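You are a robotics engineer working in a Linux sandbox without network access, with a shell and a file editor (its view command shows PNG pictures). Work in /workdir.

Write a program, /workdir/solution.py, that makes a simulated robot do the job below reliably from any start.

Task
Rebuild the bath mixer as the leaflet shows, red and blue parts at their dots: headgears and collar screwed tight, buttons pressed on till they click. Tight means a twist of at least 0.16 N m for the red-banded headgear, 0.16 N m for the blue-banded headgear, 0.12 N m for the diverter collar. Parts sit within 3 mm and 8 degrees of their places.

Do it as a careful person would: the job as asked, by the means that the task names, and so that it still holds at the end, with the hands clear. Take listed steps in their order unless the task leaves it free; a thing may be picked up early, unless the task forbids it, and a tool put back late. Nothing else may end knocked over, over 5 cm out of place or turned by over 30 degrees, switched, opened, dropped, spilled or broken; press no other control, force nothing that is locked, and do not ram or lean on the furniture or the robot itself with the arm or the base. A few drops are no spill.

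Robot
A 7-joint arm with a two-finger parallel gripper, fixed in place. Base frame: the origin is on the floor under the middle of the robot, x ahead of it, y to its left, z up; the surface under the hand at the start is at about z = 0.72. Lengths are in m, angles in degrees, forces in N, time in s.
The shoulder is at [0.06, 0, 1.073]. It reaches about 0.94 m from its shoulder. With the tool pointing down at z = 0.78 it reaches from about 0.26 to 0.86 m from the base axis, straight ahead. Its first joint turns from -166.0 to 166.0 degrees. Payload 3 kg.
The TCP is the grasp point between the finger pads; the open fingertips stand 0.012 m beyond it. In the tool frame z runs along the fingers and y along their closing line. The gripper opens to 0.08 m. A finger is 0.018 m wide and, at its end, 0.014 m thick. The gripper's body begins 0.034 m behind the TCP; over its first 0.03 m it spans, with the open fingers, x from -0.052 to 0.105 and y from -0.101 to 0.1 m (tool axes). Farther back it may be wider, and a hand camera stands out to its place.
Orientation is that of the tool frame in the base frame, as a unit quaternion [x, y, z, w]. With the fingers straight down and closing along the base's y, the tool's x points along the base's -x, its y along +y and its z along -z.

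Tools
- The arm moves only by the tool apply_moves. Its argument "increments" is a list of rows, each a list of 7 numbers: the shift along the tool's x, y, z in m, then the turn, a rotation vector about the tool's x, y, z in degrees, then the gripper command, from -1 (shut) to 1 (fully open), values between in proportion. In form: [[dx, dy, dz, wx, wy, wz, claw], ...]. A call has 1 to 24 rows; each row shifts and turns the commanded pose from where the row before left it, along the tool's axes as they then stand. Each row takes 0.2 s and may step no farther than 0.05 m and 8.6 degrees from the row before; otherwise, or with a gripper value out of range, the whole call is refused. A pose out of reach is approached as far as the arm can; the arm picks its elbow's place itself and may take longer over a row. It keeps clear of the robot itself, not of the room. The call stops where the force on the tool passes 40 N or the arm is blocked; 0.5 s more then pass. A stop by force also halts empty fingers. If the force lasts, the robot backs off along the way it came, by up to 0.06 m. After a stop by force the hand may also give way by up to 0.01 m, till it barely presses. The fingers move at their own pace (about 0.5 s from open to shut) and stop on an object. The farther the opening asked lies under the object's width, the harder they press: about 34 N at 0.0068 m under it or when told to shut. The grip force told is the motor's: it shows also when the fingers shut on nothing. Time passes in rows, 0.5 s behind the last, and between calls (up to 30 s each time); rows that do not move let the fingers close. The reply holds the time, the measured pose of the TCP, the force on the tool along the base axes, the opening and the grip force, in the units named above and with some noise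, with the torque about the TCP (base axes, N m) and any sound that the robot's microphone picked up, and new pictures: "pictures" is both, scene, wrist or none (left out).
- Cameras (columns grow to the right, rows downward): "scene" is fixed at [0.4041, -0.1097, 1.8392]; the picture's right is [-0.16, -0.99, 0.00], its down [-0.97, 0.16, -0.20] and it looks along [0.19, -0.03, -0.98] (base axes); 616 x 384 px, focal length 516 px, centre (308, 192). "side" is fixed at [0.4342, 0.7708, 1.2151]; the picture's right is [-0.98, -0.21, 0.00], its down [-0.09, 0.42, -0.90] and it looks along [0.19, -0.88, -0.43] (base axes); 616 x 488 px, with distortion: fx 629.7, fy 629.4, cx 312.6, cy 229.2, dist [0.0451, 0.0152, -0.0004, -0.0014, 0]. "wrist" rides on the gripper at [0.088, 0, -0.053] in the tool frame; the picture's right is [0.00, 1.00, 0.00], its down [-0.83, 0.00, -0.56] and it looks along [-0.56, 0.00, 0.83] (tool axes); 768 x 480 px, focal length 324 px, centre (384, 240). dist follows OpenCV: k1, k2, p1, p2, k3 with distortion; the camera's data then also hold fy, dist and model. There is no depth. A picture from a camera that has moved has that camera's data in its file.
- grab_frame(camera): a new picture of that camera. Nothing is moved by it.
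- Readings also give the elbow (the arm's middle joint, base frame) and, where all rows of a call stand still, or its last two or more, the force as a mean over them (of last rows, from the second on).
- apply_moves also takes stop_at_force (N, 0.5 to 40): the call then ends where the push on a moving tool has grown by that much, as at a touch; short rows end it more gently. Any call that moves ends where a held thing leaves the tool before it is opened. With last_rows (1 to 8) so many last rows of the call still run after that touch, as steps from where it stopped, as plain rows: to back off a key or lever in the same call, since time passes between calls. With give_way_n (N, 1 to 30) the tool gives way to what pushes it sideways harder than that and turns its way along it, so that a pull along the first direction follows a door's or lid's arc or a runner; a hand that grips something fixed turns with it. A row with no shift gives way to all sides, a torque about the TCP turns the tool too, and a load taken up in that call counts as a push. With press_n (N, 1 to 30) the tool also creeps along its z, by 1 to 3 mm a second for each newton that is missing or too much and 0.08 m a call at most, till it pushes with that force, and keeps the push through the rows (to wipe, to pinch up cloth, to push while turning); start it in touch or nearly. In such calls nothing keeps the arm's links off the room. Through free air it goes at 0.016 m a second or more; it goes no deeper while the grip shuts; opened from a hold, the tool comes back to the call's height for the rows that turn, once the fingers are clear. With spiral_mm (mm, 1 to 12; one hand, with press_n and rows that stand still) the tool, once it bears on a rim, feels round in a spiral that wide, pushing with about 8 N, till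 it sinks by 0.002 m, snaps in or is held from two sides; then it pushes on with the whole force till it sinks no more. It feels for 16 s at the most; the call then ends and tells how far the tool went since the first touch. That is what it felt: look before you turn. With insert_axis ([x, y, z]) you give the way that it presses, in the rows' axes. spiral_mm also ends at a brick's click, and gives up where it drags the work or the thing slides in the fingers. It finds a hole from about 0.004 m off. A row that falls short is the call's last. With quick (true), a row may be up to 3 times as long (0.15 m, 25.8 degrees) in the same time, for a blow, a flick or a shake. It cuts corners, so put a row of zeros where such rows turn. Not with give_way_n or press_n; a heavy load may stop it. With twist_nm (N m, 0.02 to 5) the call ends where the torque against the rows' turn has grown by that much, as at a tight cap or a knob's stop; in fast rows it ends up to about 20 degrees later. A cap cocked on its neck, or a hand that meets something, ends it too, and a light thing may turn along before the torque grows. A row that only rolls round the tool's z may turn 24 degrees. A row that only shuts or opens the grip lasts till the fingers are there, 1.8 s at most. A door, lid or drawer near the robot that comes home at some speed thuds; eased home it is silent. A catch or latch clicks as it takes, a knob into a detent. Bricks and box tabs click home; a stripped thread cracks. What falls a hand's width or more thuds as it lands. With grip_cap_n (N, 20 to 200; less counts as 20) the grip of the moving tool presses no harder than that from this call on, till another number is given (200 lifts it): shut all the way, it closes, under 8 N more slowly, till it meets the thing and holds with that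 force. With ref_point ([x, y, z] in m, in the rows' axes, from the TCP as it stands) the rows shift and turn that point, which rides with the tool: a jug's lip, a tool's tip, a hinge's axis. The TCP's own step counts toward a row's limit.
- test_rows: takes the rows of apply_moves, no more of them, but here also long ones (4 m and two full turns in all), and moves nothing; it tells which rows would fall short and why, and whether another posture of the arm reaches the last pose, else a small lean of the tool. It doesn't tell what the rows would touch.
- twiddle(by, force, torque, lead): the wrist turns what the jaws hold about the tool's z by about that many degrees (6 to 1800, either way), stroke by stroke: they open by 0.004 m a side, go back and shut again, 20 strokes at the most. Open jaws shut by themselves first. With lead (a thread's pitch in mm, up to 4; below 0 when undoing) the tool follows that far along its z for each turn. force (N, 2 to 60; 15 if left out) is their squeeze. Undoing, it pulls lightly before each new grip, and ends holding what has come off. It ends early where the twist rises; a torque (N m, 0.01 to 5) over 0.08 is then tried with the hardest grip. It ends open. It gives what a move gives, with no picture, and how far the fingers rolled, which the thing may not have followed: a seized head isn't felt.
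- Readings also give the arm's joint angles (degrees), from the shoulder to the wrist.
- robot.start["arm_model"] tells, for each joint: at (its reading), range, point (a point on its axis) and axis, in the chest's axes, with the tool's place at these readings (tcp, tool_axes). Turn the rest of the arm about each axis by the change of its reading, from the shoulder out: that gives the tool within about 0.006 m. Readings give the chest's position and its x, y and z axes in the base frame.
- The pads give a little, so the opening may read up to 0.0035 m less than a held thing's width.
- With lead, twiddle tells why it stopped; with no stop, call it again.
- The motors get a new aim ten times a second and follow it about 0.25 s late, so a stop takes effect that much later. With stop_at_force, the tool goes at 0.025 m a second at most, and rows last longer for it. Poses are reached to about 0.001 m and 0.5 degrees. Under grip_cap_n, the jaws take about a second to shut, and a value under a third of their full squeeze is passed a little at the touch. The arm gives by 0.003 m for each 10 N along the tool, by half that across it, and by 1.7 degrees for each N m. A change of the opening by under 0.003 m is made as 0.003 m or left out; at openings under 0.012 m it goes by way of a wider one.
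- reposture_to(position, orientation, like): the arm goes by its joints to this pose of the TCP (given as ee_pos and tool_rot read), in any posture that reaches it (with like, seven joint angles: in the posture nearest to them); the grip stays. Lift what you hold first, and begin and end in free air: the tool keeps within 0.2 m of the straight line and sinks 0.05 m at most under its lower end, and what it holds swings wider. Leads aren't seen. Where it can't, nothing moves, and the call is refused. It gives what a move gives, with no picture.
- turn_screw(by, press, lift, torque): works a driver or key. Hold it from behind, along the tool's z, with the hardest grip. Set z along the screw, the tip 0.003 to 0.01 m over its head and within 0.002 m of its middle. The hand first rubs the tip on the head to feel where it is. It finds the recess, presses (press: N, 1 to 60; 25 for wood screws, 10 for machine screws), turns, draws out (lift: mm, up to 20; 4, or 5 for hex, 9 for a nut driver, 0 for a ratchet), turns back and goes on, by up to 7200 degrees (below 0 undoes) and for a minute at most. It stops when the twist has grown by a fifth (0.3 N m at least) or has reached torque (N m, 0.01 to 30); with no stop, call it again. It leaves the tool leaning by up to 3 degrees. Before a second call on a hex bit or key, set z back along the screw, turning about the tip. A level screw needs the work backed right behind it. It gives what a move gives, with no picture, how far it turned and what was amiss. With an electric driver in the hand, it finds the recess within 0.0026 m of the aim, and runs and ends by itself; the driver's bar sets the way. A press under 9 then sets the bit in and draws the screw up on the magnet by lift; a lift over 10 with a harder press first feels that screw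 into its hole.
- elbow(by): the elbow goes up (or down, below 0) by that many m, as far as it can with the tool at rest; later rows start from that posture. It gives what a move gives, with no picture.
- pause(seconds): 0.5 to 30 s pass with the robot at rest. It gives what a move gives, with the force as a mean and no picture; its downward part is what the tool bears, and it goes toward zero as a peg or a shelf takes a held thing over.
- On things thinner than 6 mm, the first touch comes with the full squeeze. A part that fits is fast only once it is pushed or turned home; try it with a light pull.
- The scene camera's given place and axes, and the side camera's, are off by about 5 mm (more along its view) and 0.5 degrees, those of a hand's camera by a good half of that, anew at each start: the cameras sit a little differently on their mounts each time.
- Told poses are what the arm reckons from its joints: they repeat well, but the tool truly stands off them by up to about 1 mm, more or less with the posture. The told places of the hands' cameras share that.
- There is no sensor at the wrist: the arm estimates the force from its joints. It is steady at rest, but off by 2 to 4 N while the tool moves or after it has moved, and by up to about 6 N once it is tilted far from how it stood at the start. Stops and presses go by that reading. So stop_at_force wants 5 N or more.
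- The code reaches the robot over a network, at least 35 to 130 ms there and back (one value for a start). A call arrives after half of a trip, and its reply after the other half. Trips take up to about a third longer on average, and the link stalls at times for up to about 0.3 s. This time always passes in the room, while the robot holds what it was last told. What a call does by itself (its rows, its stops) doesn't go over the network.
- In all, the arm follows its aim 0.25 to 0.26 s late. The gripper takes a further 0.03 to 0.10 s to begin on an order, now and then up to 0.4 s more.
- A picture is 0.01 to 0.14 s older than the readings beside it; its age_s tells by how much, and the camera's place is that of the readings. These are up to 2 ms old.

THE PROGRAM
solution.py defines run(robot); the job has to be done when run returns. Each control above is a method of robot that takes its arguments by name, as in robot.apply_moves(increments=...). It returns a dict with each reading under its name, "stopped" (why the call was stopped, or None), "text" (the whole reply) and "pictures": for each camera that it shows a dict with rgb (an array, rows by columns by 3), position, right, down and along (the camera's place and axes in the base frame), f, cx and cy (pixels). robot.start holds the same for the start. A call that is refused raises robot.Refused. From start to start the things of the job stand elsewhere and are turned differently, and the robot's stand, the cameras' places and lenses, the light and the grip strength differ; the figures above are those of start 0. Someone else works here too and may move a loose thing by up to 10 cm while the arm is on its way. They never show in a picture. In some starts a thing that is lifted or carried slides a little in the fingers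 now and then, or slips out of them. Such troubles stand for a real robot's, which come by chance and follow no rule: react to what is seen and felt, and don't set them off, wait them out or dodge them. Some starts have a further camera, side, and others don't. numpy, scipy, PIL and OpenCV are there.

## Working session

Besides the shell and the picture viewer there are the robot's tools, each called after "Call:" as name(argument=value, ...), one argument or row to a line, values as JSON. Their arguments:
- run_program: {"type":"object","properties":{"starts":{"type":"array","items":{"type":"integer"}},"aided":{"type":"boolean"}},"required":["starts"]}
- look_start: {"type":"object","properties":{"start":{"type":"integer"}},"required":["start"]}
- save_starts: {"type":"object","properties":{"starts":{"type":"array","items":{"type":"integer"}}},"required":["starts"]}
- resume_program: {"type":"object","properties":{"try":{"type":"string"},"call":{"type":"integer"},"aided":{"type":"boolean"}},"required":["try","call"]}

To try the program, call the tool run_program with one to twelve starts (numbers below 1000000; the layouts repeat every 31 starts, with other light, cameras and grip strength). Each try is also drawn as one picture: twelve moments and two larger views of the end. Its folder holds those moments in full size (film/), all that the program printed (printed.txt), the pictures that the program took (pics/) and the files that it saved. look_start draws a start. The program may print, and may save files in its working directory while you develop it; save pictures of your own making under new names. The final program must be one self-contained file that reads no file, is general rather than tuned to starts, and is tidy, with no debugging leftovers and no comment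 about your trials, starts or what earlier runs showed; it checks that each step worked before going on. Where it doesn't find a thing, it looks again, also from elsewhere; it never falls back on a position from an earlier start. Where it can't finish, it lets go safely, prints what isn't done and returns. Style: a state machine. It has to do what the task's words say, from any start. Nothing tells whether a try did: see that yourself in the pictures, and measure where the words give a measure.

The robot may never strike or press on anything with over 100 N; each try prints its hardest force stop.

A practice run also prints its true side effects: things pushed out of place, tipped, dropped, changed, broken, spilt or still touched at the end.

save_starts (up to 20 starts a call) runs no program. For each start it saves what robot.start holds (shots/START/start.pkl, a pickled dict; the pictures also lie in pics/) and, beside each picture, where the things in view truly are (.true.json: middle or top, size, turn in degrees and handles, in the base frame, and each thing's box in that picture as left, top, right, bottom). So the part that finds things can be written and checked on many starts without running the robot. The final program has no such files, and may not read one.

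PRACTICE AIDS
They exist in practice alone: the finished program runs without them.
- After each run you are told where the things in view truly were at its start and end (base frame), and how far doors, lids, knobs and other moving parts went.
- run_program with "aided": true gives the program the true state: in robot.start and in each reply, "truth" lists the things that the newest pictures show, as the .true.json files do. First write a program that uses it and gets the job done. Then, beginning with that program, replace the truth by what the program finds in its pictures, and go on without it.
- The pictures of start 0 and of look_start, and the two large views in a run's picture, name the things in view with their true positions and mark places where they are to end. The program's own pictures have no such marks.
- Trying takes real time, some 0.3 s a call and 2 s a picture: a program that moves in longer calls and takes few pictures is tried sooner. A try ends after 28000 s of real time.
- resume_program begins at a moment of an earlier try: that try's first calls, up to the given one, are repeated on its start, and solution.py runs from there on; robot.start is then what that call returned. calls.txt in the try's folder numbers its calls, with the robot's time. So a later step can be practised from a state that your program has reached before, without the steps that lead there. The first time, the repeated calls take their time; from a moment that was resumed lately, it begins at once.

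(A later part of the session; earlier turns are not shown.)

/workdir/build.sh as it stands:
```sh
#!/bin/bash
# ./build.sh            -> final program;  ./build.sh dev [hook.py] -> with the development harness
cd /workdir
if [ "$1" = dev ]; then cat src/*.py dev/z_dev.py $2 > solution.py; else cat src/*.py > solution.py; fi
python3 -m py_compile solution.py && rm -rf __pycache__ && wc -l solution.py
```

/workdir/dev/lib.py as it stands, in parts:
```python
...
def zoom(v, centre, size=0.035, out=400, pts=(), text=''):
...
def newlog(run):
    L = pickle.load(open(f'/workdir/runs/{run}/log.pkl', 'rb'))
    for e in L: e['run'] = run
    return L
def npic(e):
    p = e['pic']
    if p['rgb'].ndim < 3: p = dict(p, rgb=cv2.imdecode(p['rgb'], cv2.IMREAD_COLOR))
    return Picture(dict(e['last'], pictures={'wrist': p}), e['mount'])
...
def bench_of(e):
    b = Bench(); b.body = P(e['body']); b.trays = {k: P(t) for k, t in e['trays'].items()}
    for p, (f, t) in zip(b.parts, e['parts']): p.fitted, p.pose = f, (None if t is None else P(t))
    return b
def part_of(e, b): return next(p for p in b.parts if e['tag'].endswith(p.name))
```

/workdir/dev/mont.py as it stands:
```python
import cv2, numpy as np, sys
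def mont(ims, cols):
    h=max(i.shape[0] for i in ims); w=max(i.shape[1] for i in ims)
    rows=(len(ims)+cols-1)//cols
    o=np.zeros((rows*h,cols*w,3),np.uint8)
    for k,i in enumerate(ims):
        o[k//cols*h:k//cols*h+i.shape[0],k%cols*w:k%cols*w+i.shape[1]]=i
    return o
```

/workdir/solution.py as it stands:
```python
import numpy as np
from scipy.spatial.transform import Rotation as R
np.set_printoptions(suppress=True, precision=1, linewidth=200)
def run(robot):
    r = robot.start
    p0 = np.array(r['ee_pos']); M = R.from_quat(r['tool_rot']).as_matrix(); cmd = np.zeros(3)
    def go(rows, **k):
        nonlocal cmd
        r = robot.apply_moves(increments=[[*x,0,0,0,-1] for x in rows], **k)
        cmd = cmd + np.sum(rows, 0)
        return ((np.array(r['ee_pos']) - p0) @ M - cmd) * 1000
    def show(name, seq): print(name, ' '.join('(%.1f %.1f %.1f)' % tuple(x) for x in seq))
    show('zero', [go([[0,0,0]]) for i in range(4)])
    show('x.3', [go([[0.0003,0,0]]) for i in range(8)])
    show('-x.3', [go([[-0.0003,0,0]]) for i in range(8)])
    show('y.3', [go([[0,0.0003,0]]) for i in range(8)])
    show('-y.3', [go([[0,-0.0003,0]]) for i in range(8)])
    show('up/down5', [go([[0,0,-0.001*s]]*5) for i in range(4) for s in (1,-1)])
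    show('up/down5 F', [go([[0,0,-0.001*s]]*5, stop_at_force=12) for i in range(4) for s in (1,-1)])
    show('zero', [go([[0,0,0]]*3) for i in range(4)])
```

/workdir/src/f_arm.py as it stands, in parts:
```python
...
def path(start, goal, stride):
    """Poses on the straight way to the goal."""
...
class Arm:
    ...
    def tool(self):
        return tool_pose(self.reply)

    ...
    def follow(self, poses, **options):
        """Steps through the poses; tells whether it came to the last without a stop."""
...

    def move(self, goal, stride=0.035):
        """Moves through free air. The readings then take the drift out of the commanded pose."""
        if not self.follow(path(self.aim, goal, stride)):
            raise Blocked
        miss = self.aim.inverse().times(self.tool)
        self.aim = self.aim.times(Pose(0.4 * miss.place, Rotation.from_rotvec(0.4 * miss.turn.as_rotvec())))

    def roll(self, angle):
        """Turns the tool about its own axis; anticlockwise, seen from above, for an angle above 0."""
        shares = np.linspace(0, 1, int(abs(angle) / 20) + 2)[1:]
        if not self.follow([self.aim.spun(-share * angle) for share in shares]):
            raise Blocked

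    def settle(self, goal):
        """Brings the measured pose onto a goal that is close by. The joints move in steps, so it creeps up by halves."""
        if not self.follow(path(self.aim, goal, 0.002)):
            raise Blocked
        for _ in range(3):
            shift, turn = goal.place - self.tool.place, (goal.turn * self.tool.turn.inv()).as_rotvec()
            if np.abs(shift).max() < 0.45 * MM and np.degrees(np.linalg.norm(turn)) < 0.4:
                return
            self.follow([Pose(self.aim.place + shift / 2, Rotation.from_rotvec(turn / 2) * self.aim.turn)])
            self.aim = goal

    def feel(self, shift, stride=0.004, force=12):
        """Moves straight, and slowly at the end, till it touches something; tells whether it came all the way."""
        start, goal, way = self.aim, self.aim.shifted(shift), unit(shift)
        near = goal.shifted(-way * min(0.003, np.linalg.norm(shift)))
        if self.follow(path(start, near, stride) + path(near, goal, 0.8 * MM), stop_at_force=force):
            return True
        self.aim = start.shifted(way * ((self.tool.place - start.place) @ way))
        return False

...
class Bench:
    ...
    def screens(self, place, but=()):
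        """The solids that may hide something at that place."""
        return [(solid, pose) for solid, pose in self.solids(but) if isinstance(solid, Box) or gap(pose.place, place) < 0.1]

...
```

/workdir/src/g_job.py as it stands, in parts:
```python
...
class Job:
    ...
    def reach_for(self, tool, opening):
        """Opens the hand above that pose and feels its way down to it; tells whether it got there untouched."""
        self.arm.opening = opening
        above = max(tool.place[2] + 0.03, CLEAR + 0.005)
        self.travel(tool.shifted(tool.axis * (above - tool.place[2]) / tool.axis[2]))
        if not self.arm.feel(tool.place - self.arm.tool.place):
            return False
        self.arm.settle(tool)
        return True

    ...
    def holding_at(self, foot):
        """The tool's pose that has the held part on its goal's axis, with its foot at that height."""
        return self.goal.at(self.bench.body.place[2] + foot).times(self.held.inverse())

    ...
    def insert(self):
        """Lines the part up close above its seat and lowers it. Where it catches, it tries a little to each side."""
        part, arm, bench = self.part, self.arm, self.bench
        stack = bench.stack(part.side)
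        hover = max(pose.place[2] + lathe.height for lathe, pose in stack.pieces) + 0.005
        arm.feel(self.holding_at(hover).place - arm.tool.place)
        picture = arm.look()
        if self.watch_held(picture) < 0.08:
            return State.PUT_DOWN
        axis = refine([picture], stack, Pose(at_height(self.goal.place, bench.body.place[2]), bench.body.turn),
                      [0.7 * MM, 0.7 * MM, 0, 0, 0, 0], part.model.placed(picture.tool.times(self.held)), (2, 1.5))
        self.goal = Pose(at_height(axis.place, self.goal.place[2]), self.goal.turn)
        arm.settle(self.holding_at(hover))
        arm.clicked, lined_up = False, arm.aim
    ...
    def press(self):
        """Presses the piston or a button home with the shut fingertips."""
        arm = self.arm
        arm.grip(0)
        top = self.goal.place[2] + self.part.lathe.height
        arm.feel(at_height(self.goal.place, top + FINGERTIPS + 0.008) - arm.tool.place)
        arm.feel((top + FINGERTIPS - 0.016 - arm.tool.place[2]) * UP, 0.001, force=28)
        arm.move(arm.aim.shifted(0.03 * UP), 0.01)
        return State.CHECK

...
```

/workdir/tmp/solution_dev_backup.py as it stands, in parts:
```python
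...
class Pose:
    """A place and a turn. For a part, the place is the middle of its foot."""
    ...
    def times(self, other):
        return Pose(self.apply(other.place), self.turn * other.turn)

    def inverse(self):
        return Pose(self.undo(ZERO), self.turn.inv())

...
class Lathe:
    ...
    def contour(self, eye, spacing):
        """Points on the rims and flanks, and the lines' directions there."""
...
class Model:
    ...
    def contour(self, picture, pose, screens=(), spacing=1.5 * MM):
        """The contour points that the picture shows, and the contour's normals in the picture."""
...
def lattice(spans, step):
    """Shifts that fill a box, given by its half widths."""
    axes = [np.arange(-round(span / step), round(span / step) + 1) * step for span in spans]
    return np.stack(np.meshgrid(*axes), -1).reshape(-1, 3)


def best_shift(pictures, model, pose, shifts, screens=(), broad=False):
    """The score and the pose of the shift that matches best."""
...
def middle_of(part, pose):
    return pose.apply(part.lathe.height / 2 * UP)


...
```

```bash
cd /workdir && cat > dev/sub.py <<'EOF'
def sub(f, a, b, n=1):
    f='/workdir/src/'+[x for x in __import__('os').listdir('/workdir/src') if x.startswith(f)][0]
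    s=open(f).read(); assert s.count(a)>=1, (f,a); open(f,'w').write(s.replace(a,b) if n==0 else s.replace(a,b,n))
def between(f, a, b, new):
    """replace from the start of a up to (not including) b"""
    f='/workdir/src/'+[x for x in __import__('os').listdir('/workdir/src') if x.startswith(f)][0]
    s=open(f).read(); i=s.index(a); j=s.index(b,i+1); open(f,'w').write(s[:i]+new+s[j:])
EOF
PYTHONPATH=dev python3 - <<'EOF'
from sub import *
between('f','    def move(self','    def roll','''    def resync(self):
        """Takes drift out of the commanded pose, a part at a time since the joints land in steps."""
        miss = self.aim.inverse().times(self.tool)
        self.aim = self.aim.times(Pose(0.4 * miss.place, Rotation.from_rotvec(0.4 * miss.turn.as_rotvec())))

    def move(self, goal, stride=0.035):
        """Moves through free air."""
        if not self.follow(path(self.aim, goal, stride)):
            raise Blocked
        self.resync()

''')
between('f','    def settle(self','    def feel','''    def settle(self, goal):
        """Brings the measured pose onto a goal that is close by."""
        for _ in range(3):
            miss = goal.inverse().times(self.tool)
            if np.abs(miss.place).max() < 0.4 * MM and np.degrees(miss.turn.magnitude()) < 0.4:
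                return
            self.resync()
            if not self.follow(path(self.aim, goal, 0.002)):
                raise Blocked

''')
sub('g','self.arm.feel(tool.place - self.arm.tool.place)','self.arm.feel(tool.place - self.arm.aim.place)')
sub('g','arm.feel(self.holding_at(hover).place - arm.tool.place)','arm.feel(self.holding_at(hover).place - arm.aim.place)')
sub('g','top + FINGERTIPS + 0.008) - arm.tool.place)','top + FINGERTIPS + 0.008) - arm.aim.place)')
EOF
./build.sh dev
```

```text
1354 solution.py
```

Call:
run_program(
  starts=[3,5,6,8,9,10,11,12,13,14,19,22],
  aided=true,
)

```text
start 3: the program ran to its end; ended at 973 s after 614 calls; force stops 0; side effects: none; picture: runs/022_start3/film.png
truly, at the start (base frame, m): bath mixer body middle [0.614, -0.027, 0.766], turned -90.0 degrees; tap jumper middle [0.58, 0.32, 0.737], turned -90.0 degrees; fibre sealing ring middle [0.58, 0.2, 0.734], turned -90.0 degrees; bell shroud middle [0.65, 0.2, 0.742], turned -90.0 degrees; crosshead handle middle [0.708, 0.318, 0.732], turned -45.0 degrees; tap jumper middle [0.58, -0.26, 0.737], turned -90.0 degrees; fibre sealing ring middle [0.58, -0.38, 0.734], turned -90.0 degrees; bell shroud middle [0.65, -0.38, 0.742], turned -90.0 degrees; crosshead handle middle [0.708, -0.262, 0.732], turned -45.0 degrees; diverter piston middle [0.716, 0.188, 0.747], turned -90.0 degrees; red-banded headgear middle [0.64, 0.32, 0.754], turned -90.0 degrees; red tap button middle [0.714, 0.248, 0.73], turned -90.0 degrees; blue-banded headgear middle [0.64, -0.26, 0.754], turned -90.0 degrees; blue tap button middle [0.714, -0.332, 0.73], turned -90.0 degrees; diverter collar middle [0.716, -0.392, 0.731], turned -90.0 degrees; hot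 tap tray middle [0.648, 0.26, 0.728], turned -90.0 degrees
truly, at the end (base frame, m): bath mixer body middle [0.613, -0.028, 0.766], turned -90.0 degrees; tap jumper middle [0.645, 0.061, 0.802], turned -121.0 degrees; fibre sealing ring middle [0.645, 0.061, 0.797], turned -50.0 degrees; bell shroud middle [0.645, 0.062, 0.813], turned -99.0 degrees; crosshead handle middle [0.644, 0.062, 0.84], turned -91.0 degrees; tap jumper middle [0.644, -0.118, 0.802], turned -72.0 degrees; fibre sealing ring middle [0.643, -0.118, 0.797], turned -110.0 degrees; bell shroud middle [0.644, -0.119, 0.813], turned -70.0 degrees; crosshead handle middle [0.643, -0.119, 0.84], turned -90.0 degrees; diverter piston middle [0.644, -0.028, 0.813], turned -110.0 degrees; red-banded headgear middle [0.645, 0.062, 0.826], turned -80.0 degrees; red tap button middle [0.644, 0.061, 0.856], turned -72.0 degrees; blue-banded headgear middle [0.643, -0.118, 0.826], turned -43.0 degrees; blue tap button middle [0.643, -0.118, 0.855], turned -111.0 degrees; diverter collar middle [0.644, -0.028, 0.809], turned -5.0 degrees; cold tap tray middle [0.648, -0.32, 0.728], turned -90.0 degrees
settle rms [0.3 0.3 0.4] | >>> The mixer is rebuilt. t=973.4 real=1370 cpu=38 MEASURE_BODY:1 PRESS:1 SCREW:3 TIGHTEN:3 RETURN_TRAYS:1

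start 5: the program ran to its end; ended at 1068 s after 649 calls; force stops 0; side effects: none; picture: runs/022_start5/film.png
truly, at the start (base frame, m): bath mixer body middle [0.489, 0.5, 0.766], turned -43.0 degrees; tap jumper middle [0.182, 0.713, 0.737], turned -48.0 degrees; fibre sealing ring middle [0.263, 0.624, 0.734], turned -48.0 degrees; bell shroud middle [0.315, 0.671, 0.742], turned -48.0 degrees; crosshead handle middle [0.278, 0.798, 0.732], turned -3.0 degrees; tap jumper middle [0.594, 0.297, 0.737], turned -45.0 degrees; fibre sealing ring middle [0.679, 0.212, 0.734], turned -45.0 degrees; bell shroud middle [0.728, 0.261, 0.742], turned -45.0 degrees; crosshead handle middle [0.686, 0.386, 0.732], turned 0.0 degrees; diverter piston middle [0.372, 0.707, 0.747], turned -48.0 degrees; red-banded headgear middle [0.227, 0.753, 0.754], turned -48.0 degrees; red tap button middle [0.33, 0.75, 0.73], turned -48.0 degrees; blue-banded headgear middle [0.636, 0.339, 0.754], turned -45.0 degrees; blue tap button middle [0.74, 0.341, 0.73], turned -45.0 degrees; diverter collar middle [0.784, 0.3, 0.731], turned -45.0 degrees; hot tap tray middle [0.273, 0.714, 0.728], turned -48.0 degrees
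truly, at the end (base frame, m): bath mixer body middle [0.489, 0.499, 0.766], turned -43.0 degrees; tap jumper middle [0.444, 0.583, 0.802], turned -71.0 degrees; fibre sealing ring middle [0.445, 0.583, 0.797], turned -11.0 degrees; bell shroud middle [0.444, 0.583, 0.813], turned -61.0 degrees; crosshead handle middle [0.229, 0.754, 0.732], turned -3.0 degrees; tap jumper middle [0.575, 0.46, 0.802], turned -29.0 degrees; fibre sealing ring middle [0.576, 0.46, 0.797], turned -79.0 degrees; bell shroud middle [0.576, 0.46, 0.813], turned -39.0 degrees; crosshead handle middle [0.686, 0.386, 0.732], turned 0.0 degrees; diverter piston middle [0.51, 0.522, 0.813], turned -71.0 degrees; red-banded headgear middle [0.444, 0.583, 0.826], turned -39.0 degrees; red tap button middle [0.28, 0.705, 0.73], turned -48.0 degrees; blue-banded headgear middle [0.575, 0.46, 0.826], turned -7.0 degrees; blue tap button middle [0.74, 0.341, 0.73], turned -45.0 degrees; diverter collar middle [0.51, 0.522, 0.809], turned 31.0 degrees; hot tap tray middle [0.222, 0.671, 0.728], turned -48.0 degrees
settle rms [0.3 0.3 0.4] | >>> Not done: hot handle, cold handle, hot button, cold button. t=1068.0 real=1340 cpu=57 MEASURE_BODY:1 SURVEY:20 MEASURE:20 PICK:19 CARRY:10 INSERT:10 PRESS:1 CHECK:10 SCREW:3 TIGHTEN:3 PULL_TRAY:1 GIVE_UP:1

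start 6: the program ran to its end; ended at 1100 s after 648 calls; force stops 0; side effects: none; picture: runs/022_start6/film.png
truly, at the start (base frame, m): bath mixer body middle [0.485, 0.44, 0.766], turned -35.0 degrees; tap jumper middle [0.219, 0.672, 0.737], turned -45.0 degrees; fibre sealing ring middle [0.304, 0.587, 0.734], turned -45.0 degrees; bell shroud middle [0.354, 0.636, 0.742], turned -45.0 degrees; crosshead handle middle [0.311, 0.761, 0.732], turned 0.0 degrees; tap jumper middle [0.629, 0.262, 0.737], turned -45.0 degrees; fibre sealing ring middle [0.714, 0.177, 0.734], turned -45.0 degrees; bell shroud middle [0.764, 0.226, 0.742], turned -45.0 degrees; crosshead handle middle [0.721, 0.351, 0.732], turned 0.0 degrees; diverter piston middle [0.409, 0.675, 0.747], turned -45.0 degrees; red-banded headgear middle [0.262, 0.714, 0.754], turned -45.0 degrees; red tap button middle [0.365, 0.716, 0.73], turned -45.0 degrees; blue-banded headgear middle [0.672, 0.304, 0.754], turned -45.0 degrees; blue tap button middle [0.775, 0.305, 0.73], turned -45.0 degrees; diverter collar middle [0.819, 0.264, 0.731], turned -45.0 degrees; cold tap tray middle [0.72, 0.267, 0.728], turned -45.0 degrees
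truly, at the end (base frame, m): bath mixer body middle [0.485, 0.441, 0.766], turned -35.0 degrees; tap jumper middle [0.428, 0.518, 0.802], turned -69.0 degrees; fibre sealing ring middle [0.428, 0.518, 0.797], turned 0.0 degrees; bell shroud middle [0.428, 0.518, 0.813], turned -59.0 degrees; crosshead handle middle [0.29, 0.74, 0.732], turned -1.0 degrees; tap jumper middle [0.576, 0.415, 0.802], turned -29.0 degrees; fibre sealing ring middle [0.576, 0.415, 0.797], turned -60.0 degrees; bell shroud middle [0.576, 0.414, 0.813], turned -30.0 degrees; crosshead handle middle [0.7, 0.328, 0.732], turned 0.0 degrees; diverter piston middle [0.502, 0.466, 0.813], turned -59.0 degrees; red-banded headgear middle [0.428, 0.517, 0.826], turned -26.0 degrees; red tap button middle [0.343, 0.694, 0.73], turned -46.0 degrees; blue-banded headgear middle [0.576, 0.415, 0.826], turned -7.0 degrees; blue tap button middle [0.754, 0.283, 0.73], turned -45.0 degrees; diverter collar middle [0.502, 0.466, 0.809], turned 31.0 degrees; hot tap tray middle [0.287, 0.656, 0.728], turned -46.0 degrees
settle rms [0.3 0.3 0.3] | >>> Not done: hot handle, cold handle, hot button, cold button. t=1099.8 real=1361 cpu=40 MEASURE_BODY:1 SURVEY:21 MEASURE:21 PICK:19 CARRY:10 INSERT:10 PRESS:1 CHECK:10 PULL_TRAY:2 SCREW:3 TIGHTEN:3 GIVE_UP:1

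start 8: the program ran to its end; ended at 1090 s after 667 calls; force stops 0; side effects: none; picture: runs/022_start8/film.png
truly, at the start (base frame, m): bath mixer body middle [0.624, -0.044, 0.766], turned -89.0 degrees; tap jumper middle [0.58, 0.32, 0.737], turned -90.0 degrees; fibre sealing ring middle [0.58, 0.2, 0.734], turned -90.0 degrees; bell shroud middle [0.654, 0.215, 0.742], turned 147.0 degrees; crosshead handle middle [0.708, 0.318, 0.732], turned -45.0 degrees; tap jumper middle [0.58, -0.26, 0.737], turned -90.0 degrees; fibre sealing ring middle [0.58, -0.38, 0.734], turned -90.0 degrees; bell shroud middle [0.65, -0.38, 0.742], turned -90.0 degrees; crosshead handle middle [0.708, -0.262, 0.732], turned -45.0 degrees; diverter piston middle [0.716, 0.188, 0.747], turned -90.0 degrees; red-banded headgear middle [0.64, 0.32, 0.754], turned -90.0 degrees; red tap button middle [0.733, 0.245, 0.73], turned -73.0 degrees; blue-banded headgear middle [0.64, -0.26, 0.754], turned -90.0 degrees; blue tap button middle [0.714, -0.332, 0.73], turned -90.0 degrees; diverter collar middle [0.716, -0.392, 0.731], turned -90.0 degrees
truly, at the end (base frame, m): bath mixer body middle [0.624, -0.044, 0.766], turned -89.0 degrees; tap jumper middle [0.654, 0.046, 0.802], turned -120.0 degrees; fibre sealing ring middle [0.654, 0.046, 0.797], turned -49.0 degrees; bell shroud middle [0.654, 0.046, 0.813], turned 126.0 degrees; crosshead handle middle [0.654, 0.046, 0.84], turned 1.0 degrees; tap jumper middle [0.656, -0.134, 0.802], turned -79.0 degrees; fibre sealing ring middle [0.656, -0.134, 0.797], turned -109.0 degrees; bell shroud middle [0.656, -0.134, 0.813], turned -65.0 degrees; crosshead handle middle [0.656, -0.134, 0.84],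 turned -90.0 degrees; diverter piston middle [0.655, -0.044, 0.813], turned -109.0 degrees; red-banded headgear middle [0.654, 0.046, 0.826], turned -87.0 degrees; red tap button middle [0.654, 0.046, 0.855], turned -72.0 degrees; blue-banded headgear middle [0.656, -0.134, 0.826], turned -34.0 degrees; blue tap button middle [0.656, -0.134, 0.855], turned -109.0 degrees; diverter collar middle [0.655, -0.044, 0.809], turned -44.0 degrees; cold tap tray middle [0.648, -0.32, 0.728], turned -90.0 degrees
settle rms [0.3 0.3 0.3] | >>> The mixer is rebuilt. t=1089.9 real=1461 cpu=42 MEASURE_BODY:1 SURVEY:15 MEASURE:15 PICK:15 CARRY:15 PRESS:3 SCREW:3 TIGHTEN:3 RETURN_TRAYS:1

start 9: the program ran to its end; ended at 1098 s after 666 calls; force stops 0; side effects: none; picture: runs/022_start9/film.png
truly, at the start (base frame, m): bath mixer body middle [0.626, -0.031, 0.766], turned -97.0 degrees; tap jumper middle [0.58, 0.32, 0.737], turned -90.0 degrees; fibre sealing ring middle [0.58, 0.2, 0.734], turned -90.0 degrees; bell shroud middle [0.658, 0.228, 0.742], turned 24.0 degrees; crosshead handle middle [0.708, 0.318, 0.732], turned -45.0 degrees; tap jumper middle [0.58, -0.26, 0.737], turned -90.0 degrees; fibre sealing ring middle [0.58, -0.38, 0.734], turned -90.0 degrees; bell shroud middle [0.65, -0.38, 0.742], turned -90.0 degrees; crosshead handle middle [0.708, -0.262, 0.732], turned -45.0 degrees; diverter piston middle [0.716, 0.188, 0.747], turned -90.0 degrees; red-banded headgear middle [0.64, 0.32, 0.754], turned -90.0 degrees; red tap button middle [0.742, 0.232, 0.73], turned -155.0 degrees; blue-banded headgear middle [0.64, -0.26, 0.754], turned -90.0 degrees; blue tap button middle [0.727, -0.336, 0.73], turned 13.0 degrees; diverter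 collar middle [0.716, -0.392, 0.731], turned -90.0 degrees; cold tap tray middle [0.648, -0.32, 0.728], turned -90.0 degrees
truly, at the end (base frame, m): bath mixer body middle [0.626, -0.031, 0.766], turned -97.0 degrees; tap jumper middle [0.669, 0.054, 0.802], turned -119.0 degrees; fibre sealing ring middle [0.668, 0.054, 0.797], turned -56.0 degrees; bell shroud middle [0.668, 0.054, 0.813], turned -3.0 degrees; crosshead handle middle [0.668, 0.054, 0.84], turned -7.0 degrees; tap jumper middle [0.646, -0.125, 0.802], turned -68.0 degrees; fibre sealing ring middle [0.646, -0.125, 0.797], turned -110.0 degrees; bell shroud middle [0.646, -0.125, 0.813], turned -78.0 degrees; crosshead handle middle [0.646, -0.125, 0.84], turned -95.0 degrees; diverter piston middle [0.657, -0.035, 0.813], turned -117.0 degrees; red-banded headgear middle [0.668, 0.054, 0.826], turned -89.0 degrees; red tap button middle [0.668, 0.054, 0.855], turned -124.0 degrees; blue-banded headgear middle [0.646, -0.125, 0.826], turned -45.0 degrees; blue tap button middle [0.646, -0.125, 0.855], turned -24.0 degrees; diverter collar middle [0.657, -0.035, 0.809], turned -57.0 degrees; cold tap tray middle [0.648, -0.32, 0.728], turned -90.0 degrees
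settle rms [0.3 0.3 0.3] | >>> The mixer is rebuilt. t=1098.0 real=1479 cpu=38 MEASURE_BODY:1 SURVEY:16 MEASURE:17 PICK:15 CARRY:15 PRESS:3 SCREW:3 TIGHTEN:3 RETURN_TRAYS:1

start 10: the program ran to its end; ended at 622 s after 378 calls; force stops 0; side effects: none; picture: runs/022_start10/film.png
truly, at the start (base frame, m): bath mixer body middle [0.595, 0.426, 0.766], turned -41.0 degrees; tap jumper middle [0.29, 0.601, 0.737], turned -45.0 degrees; fibre sealing ring middle [0.375, 0.516, 0.734], turned -45.0 degrees; bell shroud middle [0.424, 0.566, 0.742], turned -45.0 degrees; crosshead handle middle [0.382, 0.69, 0.732], turned 0.0 degrees; tap jumper middle [0.7, 0.191, 0.737], turned -45.0 degrees; fibre sealing ring middle [0.785, 0.106, 0.734], turned -45.0 degrees; bell shroud middle [0.834, 0.155, 0.742], turned -45.0 degrees; crosshead handle middle [0.792, 0.28, 0.732], turned 0.0 degrees; diverter piston middle [0.48, 0.604, 0.747], turned -45.0 degrees; red-banded headgear middle [0.332, 0.643, 0.754], turned -45.0 degrees; red tap button middle [0.436, 0.645, 0.73], turned -45.0 degrees; blue-banded headgear middle [0.743, 0.233, 0.754], turned -45.0 degrees; blue tap button middle [0.875, 0.242, 0.73], turned 71.0 degrees; diverter collar middle [0.89, 0.194, 0.731], turned -45.0 degrees
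truly, at the end (base frame, m): bath mixer body middle [0.595, 0.426, 0.766], turned -41.0 degrees; tap jumper middle [0.547, 0.509, 0.802], turned -66.0 degrees; fibre sealing ring middle [0.382, 0.515, 0.733], turned -47.0 degrees; bell shroud middle [0.424, 0.566, 0.742], turned -45.0 degrees; crosshead handle middle [0.382, 0.69, 0.732], turned 0.0 degrees; tap jumper middle [0.684, 0.391, 0.802], turned 1.0 degrees; fibre sealing ring middle [0.721, 0.037, 0.734], turned -45.0 degrees; bell shroud middle [0.77, 0.086, 0.742], turned -45.0 degrees; crosshead handle middle [0.727, 0.21, 0.732], turned 0.0 degrees; diverter piston middle [0.615, 0.45, 0.813], turned -64.0 degrees; red-banded headgear middle [0.332, 0.643, 0.754], turned -45.0 degrees; red tap button middle [0.436, 0.645, 0.73], turned -45.0 degrees; blue-banded headgear middle [0.678, 0.163, 0.754], turned -45.0 degrees; blue tap button middle [0.81, 0.173, 0.73], turned 71.0 degrees; diverter collar middle [0.615, 0.45, 0.809], turned -35.0 degrees; hot tap tray middle [0.381, 0.607, 0.728], turned -45.0 degrees
settle rms [0.3 0.4 0.3] | >>> Not done: hot ring, cold ring, hot headgear, cold headgear, hot shroud, cold shroud, hot handle, cold handle, hot button, cold button. t=621.9 real=749 cpu=33 MEASURE_BODY:1 SURVEY:15 MEASURE:15 CARRY:5 INSERT:4 PRESS:1 CHECK:4 PULL_TRAY:1 SCREW:1 TIGHTEN:1 GIVE_UP:1

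start 11: the program ran to its end; ended at 1130 s after 699 calls; force stops 0; side effects: none; picture: runs/022_start11/film.png
truly, at the start (base frame, m): bath mixer body middle [0.493, 0.44, 0.766], turned -38.0 degrees; tap jumper middle [0.221, 0.698, 0.737], turned -52.0 degrees; fibre sealing ring middle [0.295, 0.604, 0.734], turned -52.0 degrees; bell shroud middle [0.35, 0.647, 0.742], turned -52.0 degrees; crosshead handle middle [0.324, 0.775, 0.732], turned -7.0 degrees; tap jumper middle [0.629, 0.261, 0.737], turned -45.0 degrees; fibre sealing ring middle [0.714, 0.177, 0.734], turned -45.0 degrees; bell shroud middle [0.764, 0.226, 0.742], turned -45.0 degrees; crosshead handle middle [0.721, 0.351, 0.732], turned 0.0 degrees; diverter piston middle [0.41, 0.678, 0.747], turned -52.0 degrees; red-banded headgear middle [0.269, 0.735, 0.754], turned -52.0 degrees; red tap button middle [0.385, 0.718, 0.73], turned 94.0 degrees; blue-banded headgear middle [0.672, 0.304, 0.754], turned -45.0 degrees; blue tap button middle [0.775, 0.305, 0.73], turned -45.0 degrees; diverter collar middle [0.819, 0.264, 0.731], turned -45.0 degrees; hot tap tray middle [0.312, 0.693, 0.728], turned -52.0 degrees
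truly, at the end (base frame, m): bath mixer body middle [0.491, 0.44, 0.766], turned -38.0 degrees; tap jumper middle [0.44, 0.519, 0.802], turned -75.0 degrees; fibre sealing ring middle [0.439, 0.519, 0.797], turned -10.0 degrees; bell shroud middle [0.439, 0.519, 0.813], turned -62.0 degrees; crosshead handle middle [0.439, 0.519, 0.84], turned 52.0 degrees; tap jumper middle [0.581, 0.409, 0.802], turned -32.0 degrees; fibre sealing ring middle [0.582, 0.409, 0.797], turned -63.0 degrees; bell shroud middle [0.581, 0.409, 0.813], turned -23.0 degrees; crosshead handle middle [0.581, 0.408, 0.84], turned -37.0 degrees; diverter piston middle [0.51, 0.464, 0.813], turned -70.0 degrees; red-banded headgear middle [0.439, 0.519, 0.826], turned -39.0 degrees; red tap button middle [0.439, 0.519, 0.856], turned 125.0 degrees; blue-banded headgear middle [0.581, 0.409, 0.826], turned 2.0 degrees; blue tap button middle [0.581, 0.409, 0.855], turned -53.0 degrees; diverter collar middle [0.51, 0.464, 0.809], turned 33.0 degrees; cold tap tray middle [0.719, 0.264, 0.728], turned -45.0 degrees
settle rms [0.3 0.3 0.4] | >>> The mixer is rebuilt. t=1130.0 real=1495 cpu=39 MEASURE_BODY:1 SURVEY:16 MEASURE:16 PRESS:3 PULL_TRAY:2 SCREW:3 TIGHTEN:3 RETURN_TRAYS:3

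start 12: the program ran to its end; ended at 1122 s after 681 calls; force stops 0; side effects: none; picture: runs/022_start12/film.png
truly, at the start (base frame, m): bath mixer body middle [0.517, 0.491, 0.766], turned -49.0 degrees; tap jumper middle [0.219, 0.672, 0.737], turned -45.0 degrees; fibre sealing ring middle [0.304, 0.587, 0.734], turned -45.0 degrees; bell shroud middle [0.325, 0.649, 0.742], turned -38.0 degrees; crosshead handle middle [0.311, 0.761, 0.732], turned 0.0 degrees; tap jumper middle [0.632, 0.277, 0.737], turned -49.0 degrees; fibre sealing ring middle [0.71, 0.186, 0.734], turned -49.0 degrees; bell shroud middle [0.763, 0.232, 0.742], turned -49.0 degrees; crosshead handle middle [0.731, 0.359, 0.732], turned -4.0 degrees; diverter piston middle [0.409, 0.674, 0.747], turned -45.0 degrees; red-banded headgear middle [0.262, 0.714, 0.754], turned -45.0 degrees; red tap button middle [0.365, 0.716, 0.73], turned -45.0 degrees; blue-banded headgear middle [0.678, 0.316, 0.754], turned -49.0 degrees; blue tap button middle [0.781, 0.31, 0.73], turned -49.0 degrees; diverter collar middle [0.821, 0.265, 0.731], turned -49.0 degrees
truly, at the end (base frame, m): bath mixer body middle [0.517, 0.49, 0.766], turned -49.0 degrees; tap jumper middle [0.481, 0.578, 0.802], turned -74.0 degrees; fibre sealing ring middle [0.48, 0.577, 0.797], turned -14.0 degrees; bell shroud middle [0.48, 0.578, 0.813], turned -55.0 degrees; crosshead handle middle [0.48, 0.578, 0.84], turned 43.0 degrees; tap jumper middle [0.599, 0.443, 0.802], turned -29.0 degrees; fibre sealing ring middle [0.6, 0.443, 0.797], turned -78.0 degrees; bell shroud middle [0.6, 0.443, 0.813], turned -26.0 degrees; crosshead handle middle [0.6, 0.443, 0.84], turned -47.0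 degrees; diverter piston middle [0.54, 0.51, 0.813], turned -53.0 degrees; red-banded headgear middle [0.48, 0.578, 0.826], turned -30.0 degrees; red tap button middle [0.48, 0.578, 0.855], turned -34.0 degrees; blue-banded headgear middle [0.599, 0.443, 0.826], turned -6.0 degrees; blue tap button middle [0.599, 0.443, 0.855], turned -68.0 degrees; diverter collar middle [0.54, 0.511, 0.809], turned 36.0 degrees; cold tap tray middle [0.721, 0.274, 0.728], turned -49.0 degrees
settle rms [0.3 0.3 0.3] | >>> The mixer is rebuilt. t=1122.2 real=1531 cpu=40 MEASURE_BODY:1 SURVEY:16 MEASURE:16 PRESS:2 PULL_TRAY:2 SCREW:3 TIGHTEN:3 RETURN_TRAYS:3

start 13: the program ran to its end; ended at 94 s after 58 calls; force stops 1, the hardest at 40 N; side effects: bm plunger is still touched; picture: runs/022_start13/film.png
truly, at the start (base frame, m): bath mixer body middle [0.504, 0.478, 0.766], turned -41.0 degrees; tap jumper middle [0.219, 0.672, 0.737], turned -45.0 degrees; fibre sealing ring middle [0.304, 0.587, 0.734], turned -45.0 degrees; bell shroud middle [0.343, 0.655, 0.742], turned -77.0 degrees; crosshead handle middle [0.311, 0.761, 0.732], turned 0.0 degrees; tap jumper middle [0.629, 0.261, 0.737], turned -45.0 degrees; fibre sealing ring middle [0.714, 0.177, 0.734], turned -45.0 degrees; bell shroud middle [0.764, 0.226, 0.742], turned -45.0 degrees; crosshead handle middle [0.721, 0.351, 0.732], turned 0.0 degrees; diverter piston middle [0.409, 0.674, 0.747], turned -45.0 degrees; red-banded headgear middle [0.262, 0.714, 0.754], turned -45.0 degrees; red tap button middle [0.371, 0.708, 0.73], turned 22.0 degrees; blue-banded headgear middle [0.672, 0.304, 0.754], turned -45.0 degrees; blue tap button middle [0.781, 0.312, 0.73], turned 143.0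 degrees; diverter collar middle [0.819, 0.264, 0.731], turned -45.0 degrees
truly, at the end (base frame, m): bath mixer body middle [0.504, 0.478, 0.766], turned -41.0 degrees; tap jumper middle [0.219, 0.672, 0.737], turned -45.0 degrees; fibre sealing ring middle [0.304, 0.587, 0.734], turned -45.0 degrees; bell shroud middle [0.343, 0.655, 0.742], turned -77.0 degrees; crosshead handle middle [0.311, 0.761, 0.732], turned 0.0 degrees; tap jumper middle [0.629, 0.261, 0.737], turned -45.0 degrees; fibre sealing ring middle [0.714, 0.177, 0.734], turned -45.0 degrees; bell shroud middle [0.764, 0.226, 0.742], turned -45.0 degrees; crosshead handle middle [0.721, 0.351, 0.732], turned 0.0 degrees; diverter piston middle [0.524, 0.502, 0.813], turned -52.0 degrees; red-banded headgear middle [0.262, 0.714, 0.754], turned -45.0 degrees; red tap button middle [0.371, 0.708, 0.73], turned 22.0 degrees; blue-banded headgear middle [0.672, 0.304, 0.754], turned -45.0 degrees; blue tap button middle [0.781, 0.312, 0.73], turned 143.0 degrees; diverter collar middle [0.819, 0.264, 0.731], turned -45.0 degrees; hot tap tray middle [0.31, 0.677, 0.728], turned -45.0 degrees
Traceback (most recent call last):
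  File "solution.py", line 1348, in run
    _HOOK(j); j.run()
              ~~~~~^^
  File "solution.py", line 926, in run
    state = self.step(State.GIVE_UP if self.visits[state] > PATIENCE else state)
  File "solution.py", line 1336, in _stepped
    r = _step(j, state)
  File "solution.py", line 930, in step
    return getattr(self, state.name.lower())()
           ~~~~~~~~~~~~~~~~~~~~~~~~~~~~~~~~~^^
  File "solution.py", line 1252, in press
    arm.move(arm.aim.shifted(0.03 * UP), 0.01)
    ~~~~~~~~^^^^^^^^^^^^^^^^^^^^^^^^^^^^^^^^^^
  File "solution.py", line 759, in move
    raise Blocked
<run_path>.Blocked

ion.py", line 1252, in press
    arm.move(arm.aim.shifted(0.03 * UP), 0.01)
    ~~~~~~~~^^^^^^^^^^^^^^^^^^^^^^^^^^^^^^^^^^
  File "solution.py", line 759, in move
    raise Blocked
<run_path>.Blocked
 t=94.2 real=121 cpu=4 MEASURE_BODY:1 SURVEY:1 MEASURE:1 PICK:1 CARRY:1 INSERT:1

start 14: the program ran to its end; ended at 136 s after 89 calls; force stops 0; side effects: none; picture: runs/022_start14/film.png
truly, at the start (base frame, m): bath mixer body middle [0.546, 0.486, 0.766], turned -44.0 degrees; tap jumper middle [0.219, 0.672, 0.737], turned -45.0 degrees; fibre sealing ring middle [0.304, 0.587, 0.734], turned -45.0 degrees; bell shroud middle [0.354, 0.636, 0.742], turned -45.0 degrees; crosshead handle middle [0.311, 0.761, 0.732], turned 0.0 degrees; tap jumper middle [0.629, 0.262, 0.737], turned -45.0 degrees; fibre sealing ring middle [0.714, 0.177, 0.734], turned -45.0 degrees; bell shroud middle [0.754, 0.247, 0.742], turned 131.0 degrees; crosshead handle middle [0.721, 0.351, 0.732], turned 0.0 degrees; diverter piston middle [0.409, 0.675, 0.747], turned -45.0 degrees; red-banded headgear middle [0.262, 0.714, 0.754], turned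 -45.0 degrees; red tap button middle [0.365, 0.716, 0.73], turned -45.0 degrees; blue-banded headgear middle [0.672, 0.304, 0.754], turned -45.0 degrees; blue tap button middle [0.785, 0.296, 0.73], turned -25.0 degrees; diverter collar middle [0.819, 0.264, 0.731], turned -45.0 degrees; hot tap tray middle [0.31, 0.677, 0.728], turned -45.0 degrees
truly, at the end (base frame, m): bath mixer body middle [0.546, 0.486, 0.766], turned -44.0 degrees; tap jumper middle [0.219, 0.672, 0.737], turned -45.0 degrees; fibre sealing ring middle [0.304, 0.587, 0.734], turned -45.0 degrees; bell shroud middle [0.354, 0.636, 0.742], turned -45.0 degrees; crosshead handle middle [0.311, 0.761, 0.732], turned 0.0 degrees; tap jumper middle [0.629, 0.262, 0.737], turned -45.0 degrees; fibre sealing ring middle [0.714, 0.177, 0.734], turned -45.0 degrees; bell shroud middle [0.754, 0.247, 0.742], turned 131.0 degrees; crosshead handle middle [0.721, 0.351, 0.732], turned 0.0 degrees; diverter piston middle [0.568, 0.509, 0.826], turned -56.0 degrees; red-banded headgear middle [0.262, 0.714, 0.754], turned -45.0 degrees; red tap button middle [0.365, 0.716, 0.73], turned -45.0 degrees; blue-banded headgear middle [0.672, 0.304, 0.754], turned -45.0 degrees; blue tap button middle [0.785, 0.296, 0.73], turned -25.0 degrees; diverter collar middle [0.819, 0.264, 0.731], turned -45.0 degrees; hot tap tray middle [0.31, 0.677, 0.728], turned -45.0 degrees
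 | >>> Not done: diverter piston, diverter collar, hot jumper, cold jumper, hot ring, cold ring, hot headgear, cold headgear, hot shroud, cold shroud, hot handle, cold handle, hot button, cold button. t=136.2 real=180 cpu=14 MEASURE_BODY:1 SURVEY:10 MEASURE:10 PICK:2 CARRY:1 INSERT:1 PRESS:1 CHECK:1 GIVE_UP:1

start 19: the program ran to its end; ended at 1102 s after 673 calls; force stops 0; side effects: none; picture: runs/022_start19/film.png
truly, at the start (base frame, m): bath mixer body middle [0.414, 0.525, 0.766], turned -50.0 degrees; tap jumper middle [0.149, 0.742, 0.737], turned -45.0 degrees; fibre sealing ring middle [0.233, 0.658, 0.734], turned -45.0 degrees; bell shroud middle [0.283, 0.707, 0.742], turned -45.0 degrees; crosshead handle middle [0.241, 0.832, 0.732], turned 0.0 degrees; tap jumper middle [0.559, 0.332, 0.737], turned -45.0 degrees; fibre sealing ring middle [0.644, 0.247, 0.734], turned -45.0 degrees; bell shroud middle [0.693, 0.297, 0.742], turned -45.0 degrees; crosshead handle middle [0.651, 0.421, 0.732], turned 0.0 degrees; diverter piston middle [0.338, 0.745, 0.747], turned -45.0 degrees; red-banded headgear middle [0.191, 0.785, 0.754], turned -45.0 degrees; red tap button middle [0.294, 0.786, 0.73], turned -45.0 degrees; blue-banded headgear middle [0.601, 0.375, 0.754], turned -45.0 degrees; blue tap button middle [0.717, 0.397, 0.73], turned 137.0 degrees; diverter collar middle [0.748, 0.335, 0.731], turned -45.0 degrees; cold tap tray middle [0.649, 0.338, 0.728], turned -45.0 degrees
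truly, at the end (base frame, m): bath mixer body middle [0.413, 0.524, 0.766], turned -50.0 degrees; tap jumper middle [0.379, 0.612, 0.802], turned -75.0 degrees; fibre sealing ring middle [0.378, 0.613, 0.797], turned -25.0 degrees; bell shroud middle [0.379, 0.613, 0.813], turned -65.0 degrees; crosshead handle middle [0.172, 0.767, 0.732], turned 0.0 degrees; tap jumper middle [0.495, 0.476, 0.802], turned -25.0 degrees; fibre sealing ring middle [0.495, 0.476, 0.797], turned 23.0 degrees; bell shroud middle [0.495, 0.476, 0.813], turned -25.0 degrees; crosshead handle middle [0.651, 0.421, 0.732], turned 0.0 degrees; diverter piston middle [0.437, 0.544, 0.813], turned -66.0 degrees; red-banded headgear middle [0.378, 0.613, 0.826], turned -41.0 degrees; red tap button middle [0.225, 0.722, 0.73], turned -45.0 degrees; blue-banded headgear middle [0.495, 0.476, 0.826], turned 7.0 degrees; blue tap button middle [0.717, 0.397, 0.73], turned 137.0 degrees; diverter collar middle [0.437, 0.544, 0.809], turned 10.0 degrees; hot tap tray middle [0.17, 0.684, 0.728], turned -45.0 degrees
settle rms [0.3 0.3 0.3] | >>> Not done: hot handle, cold handle, hot button, cold button. t=1101.9 real=1418 cpu=41 MEASURE_BODY:1 SURVEY:21 MEASURE:21 PULL_TRAY:1 PICK:20 CARRY:10 INSERT:10 PRESS:1 CHECK:10 SCREW:3 TIGHTEN:3 GIVE_UP:1

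start 22: the program ran to its end; ended at 994 s after 621 calls; force stops 0; side effects: none; picture: runs/022_start22/film.png
truly, at the start (base frame, m): bath mixer body middle [0.609, -0.048, 0.766], turned -90.0 degrees; tap jumper middle [0.58, 0.32, 0.737], turned -90.0 degrees; fibre sealing ring middle [0.58, 0.2, 0.734], turned -90.0 degrees; bell shroud middle [0.65, 0.2, 0.742], turned -90.0 degrees; crosshead handle middle [0.708, 0.318, 0.732], turned -45.0 degrees; tap jumper middle [0.58, -0.26, 0.737], turned -90.0 degrees; fibre sealing ring middle [0.58, -0.38, 0.734], turned -90.0 degrees; bell shroud middle [0.656, -0.348, 0.742], turned 67.0 degrees; crosshead handle middle [0.708, -0.262, 0.732], turned -45.0 degrees; diverter piston middle [0.716, 0.188, 0.747], turned -90.0 degrees; red-banded headgear middle [0.64, 0.32, 0.754], turned -90.0 degrees; red tap button middle [0.714, 0.248, 0.73], turned -90.0 degrees; blue-banded headgear middle [0.64, -0.26, 0.754], turned -90.0 degrees; blue tap button middle [0.714, -0.332, 0.73], turned -90.0 degrees; diverter collar middle [0.716, -0.392, 0.731], turned -90.0 degrees
truly, at the end (base frame, m): bath mixer body middle [0.61, -0.049, 0.766], turned -90.0 degrees; tap jumper middle [0.642, 0.04, 0.802], turned -120.0 degrees; fibre sealing ring middle [0.641, 0.04, 0.797], turned -50.0 degrees; bell shroud middle [0.642, 0.04, 0.813], turned -109.0 degrees; crosshead handle middle [0.641, 0.04, 0.84], turned 1.0 degrees; tap jumper middle [0.64, -0.14, 0.802], turned -65.0 degrees; fibre sealing ring middle [0.641, -0.14, 0.797], turned -121.0 degrees; bell shroud middle [0.64, -0.14, 0.813], turned 87.0 degrees; crosshead handle middle [0.64, -0.14, 0.84], turned -91.0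 degrees; diverter piston middle [0.641, -0.05, 0.813], turned -110.0 degrees; red-banded headgear middle [0.641, 0.04, 0.826], turned -87.0 degrees; red tap button middle [0.641, 0.04, 0.855], turned -72.0 degrees; blue-banded headgear middle [0.64, -0.14, 0.826], turned -37.0 degrees; blue tap button middle [0.64, -0.14, 0.855], turned -17.0 degrees; diverter collar middle [0.641, -0.05, 0.809], turned -30.0 degrees; cold tap tray middle [0.648, -0.32, 0.728], turned -90.0 degrees
settle rms [0.3 0.3 0.4] | >>> The mixer is rebuilt. t=993.5 real=1389 cpu=38 MEASURE_BODY:1 PRESS:2 SCREW:3 TIGHTEN:3 RETURN_TRAYS:1
```

```bash
cd /workdir && for r in 5 6 19; do echo == $r; grep -m1 -A12 "SURVEY hot handle" runs/022_start$r/trace.txt | cut -c1-150; done; echo == 10; grep -m1 -A32 "SURVEY hot ring" runs/022_start10/trace.txt | cut -c1-150; echo == 13; grep -A12 "^INSERT" runs/022_start13/trace.txt | cut -c1-150; echo == 14; grep -A22 "^INSERT" runs/022_start14/trace.txt | cut -c1-150
```

```text
== 5
SURVEY hot handle t 798.7
MEASURE hot handle t 805.3
PULL_TRAY hot handle t 805.3
    tool wrist 57 room 71.7
SURVEY hot handle t 824.0
MEASURE hot handle t 829.8
    pin #105 0.60 moved [ 1.1  0.4 -0.4] z 3.6 lean 0.0 yaw 0.3 err [ 0.6 -0.6 -0.4] tilt 0 yaw -3.0
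PICK hot handle t 838.7
    tool wrist -35 room 17.0
SURVEY hot handle t 852.9
MEASURE hot handle t 857.1
    pin #109 0.58 moved [ 0.5 -0.1 -0.1] z 3.9 lean 0.0 yaw 0.4 err [ 0.5 -0.6 -0.1] tilt 0 yaw -3.0
PICK hot handle t 865.8
== 6
SURVEY hot handle t 838.2
MEASURE hot handle t 843.4
PULL_TRAY hot handle t 843.4
    tool wrist 64 room 35.5
SURVEY hot handle t 859.7
MEASURE hot handle t 865.8
    pin #104 0.61 moved [ 0.9 -0.2 -0. ] z 4.0 lean 0.0 yaw 3.8 err [ 0.4 -0.7 -0. ] tilt 0 yaw -1.0
PICK hot handle t 874.2
    tool wrist -27 room 16.9
SURVEY hot handle t 888.0
MEASURE hot handle t 892.5
    pin #108 0.61 moved [ 0.4  0.5 -0.1] z 3.9 lean 0.0 yaw 3.9 err [ 0.4 -0.5 -0.1] tilt 0 yaw -1.0
PICK hot handle t 900.8
== 19
SURVEY hot handle t 832.3
MEASURE hot handle t 837.4
    pin #105 0.60 moved [ 0.3  0.2 -0.2] z 3.8 lean 0.0 yaw -0.5 err [-0.2 -0.3 -0.2] tilt 0 yaw 0.0
PICK hot handle t 845.3
    tool wrist -37 room 16.8
SURVEY hot handle t 859.6
MEASURE hot handle t 864.0
    pin #109 0.61 moved [ 0.3  0.2 -0.1] z 3.9 lean 0.0 yaw 0.3 err [-0.2 -0.3 -0.1] tilt 0 yaw 0.0
PICK hot handle t 871.9
    tool wrist -36 room 16.7
SURVEY hot handle t 884.0
MEASURE hot handle t 888.4
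    pin #113 0.61 moved [ 1.4  0.2 -0.4] z 3.6 lean 0.0 yaw 0.1 err [-0.1 -0.3 -0.4] tilt 0 yaw 0.0
== 10
SURVEY hot ring t 355.5
MEASURE hot ring t 360.7
    pin #50 0.93 moved [ 0.4  0.3 -0.5] z 11.5 lean 0.0 yaw 0.0 err [-0.1  0.8 -0.2] tilt 0 yaw -45.0
PICK hot ring t 369.4
    tool wrist 1 room 16.8
    gripped [-0.1  0.  11.1] w 33.6 g 23.6
CARRY hot ring t 383.1
    tool wrist -57 room 3.5
>>> The hot ring slipped out of the fingers.
    goal-seat [ 136.3 -117.4   -6.7] F [-0.3, -0.3, -0.6]
SURVEY hot ring t 385.8
MEASURE hot ring t 389.1
    pin #55 0.62 moved [-0.3 -0.2  0.1] z 12.1 lean 0.0 yaw 0.0 err [ 0.7 -0.2  1.4] tilt 23 yaw -47.0
PICK hot ring t 397.6
    tool wrist 2 room 9.9
SURVEY hot ring t 410.6
MEASURE hot ring t 414.7
    pin #59 0.63 moved [ 0.1 -0.2  0.1] z 12.1 lean 0.0 yaw 0.0 err [ 0.6 -0.2  1.4] tilt 23 yaw -47.0
PICK hot ring t 423.3
    tool wrist 2 room 9.7
SURVEY hot ring t 434.8
MEASURE hot ring t 438.9
    pin #63 0.63 moved [-0.1 -0.1  0.8] z 12.8 lean 0.0 yaw 0.0 err [ 0.4 -0.1  2.1] tilt 23 yaw -47.0
PICK hot ring t 447.9
    tool wrist 2 room 10.2
SURVEY hot ring t 460.9
MEASURE hot ring t 466.6
    pin #67 0.63 moved [-0.6 -0.2  0.5] z 12.5 lean 0.0 yaw 0.0 err [ 0.4 -0.2  1.7] tilt 23 yaw -47.0
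PICK hot ring t 475.6
    tool wrist 2 room 10.1
SURVEY hot ring t 488.6
MEASURE hot ring t 492.7
    pin #71 0.64 moved [ 0.  -0.2 -0.1] z 11.9 lean 0.0 yaw 0.0 err [ 0.5 -0.2  1.1] tilt 23 yaw -47.0
== 13
INSERT diverter piston t 68.5
    held #18 0.61 [-0.4  0.3 52.3] lean 0.3 w 10.4 err [ 0.7  0.6 -0.2] tilt 0 yaw -52.0
    stop in row 11: the force on the tool c  F [-0.1, -0.5, -0.9] T 0.33 wrist 2 w 10.4 z 0.8579 foot 85.4
    goal-seat [-0.2 -0.1  0. ] F [-0.7, -0.1, -2.9]
PRESS diverter piston t 83.9
    stop in row 24: the force on the tool c  F [-0.1, -0.8, 2.7] T 0.24 wrist 2 w 0.0 z 0.8483 
    stop in row 2: the force on the tool pa  F [0.6, -0.2, -0.3] T 0.18 wrist 2 w 0.0 z 0.8484 
Traceback (most recent call last):
  File "solution.py", line 1348, in run
    _HOOK(j); j.run()
              ~~~~~^^
  File "solution.py", line 926, in run
    state = self.step(State.GIVE_UP if self.visits[state] > PATIENCE else state)
== 14
INSERT diverter piston t 60.9
    held #16 0.46 [ 0.1  0.2 44.4] lean 0.5 w 11.3 err [-0.7 -0.3 -0.6] tilt 0 yaw -57.0
    stop in row 10: the force on the tool c  F [-0.3, 0.2, 0.7] T 0.04 wrist 1 w 11.3 z 0.8501 foot 85.9
    goal-seat [-0.   0.3  0. ] F [-1.0, -1.1, 0.6]
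PRESS diverter piston t 75.0
    stop in row 20: the force on the tool c  F [-0.9, -1.0, 4.5] T -0.17 wrist 1 w 0.0 z 0.8568 
CHECK diverter piston t 84.4
    pin #18 0.46 moved [1.7 1.9 7.6] z 77.4 lean 0.0 yaw 0.0 err [ 0.1  1.2 -0.6] tilt 5 yaw -57.0
PICK diverter piston t 91.3
    tool wrist 1 room 16.9
    stop in row 5: the force on the tool ch  F [-2.9, -4.0, 4.1] T -0.38 wrist 1 w 11.3 z 0.8453 foot 82.5
SURVEY diverter piston t 106.6
MEASURE diverter piston t 111.2
SURVEY diverter piston t 111.2
MEASURE diverter piston t 113.7
SURVEY diverter piston t 113.7
MEASURE diverter piston t 116.3
SURVEY diverter piston t 116.3
MEASURE diverter piston t 118.9
SURVEY diverter piston t 118.9
MEASURE diverter piston t 121.7
SURVEY diverter piston t 121.7
MEASURE diverter piston t 124.4
```

```bash
cd /workdir && PYTHONPATH=dev python3 - <<'EOF'
from lib import *
ims=[]
for run,ns in (('022_start5',[106]),('022_start6',[105]),('022_start19',[106]),('022_start3',[]),('022_start10',[52,53,54,55,56,57]),('022_start14',[17,18,20])):
    L=newlog(run)
    for n in ns:
        e=L[n]; v=npic(e); b=bench_of(e); p=part_of(e,b); pose=p.pose
        if pose is None: pose=L and part_of(L[n-1],bench_of(L[n-1])).pose
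        sc=b.screens(pose.place,[p])
        s=best_shift([v],p.model,pose,lattice([.0015,.0015,0],.0005),sc)[0]
        ims.append(zoom(v,middle_of(p,pose),0.045,out=380,pts=[(p.model.contour(v,pose,sc,spacing=.003)[0],(255,0,255))],text=f"{e['tag']} {s:.2f} w{e['last']['width']*1000:.1f}"))
cv2.imwrite('tmp/m1.png',mont(ims,4))
EOF
tail -8 runs/022_start13/calls.txt
```

```text
51 80.5 s apply_moves
52 81.3 s apply_moves
53 82.5 s apply_moves
54 83.9 s apply_moves
55 85.1 s apply_moves
56 87.7 s apply_moves
57 93.4 s apply_moves
58 94.2 s apply_movesTraceback (most recent call last):
  File "<stdin>", line 1, in <module>
  File "/workdir/dev/lib.py", line 3, in <module>
    from mont import mont
  File "/workdir/dev/mont.py", line 1, in <module>
    import cv2, numpy as np, sys
ModuleNotFoundError: No module named 'cv2'
```

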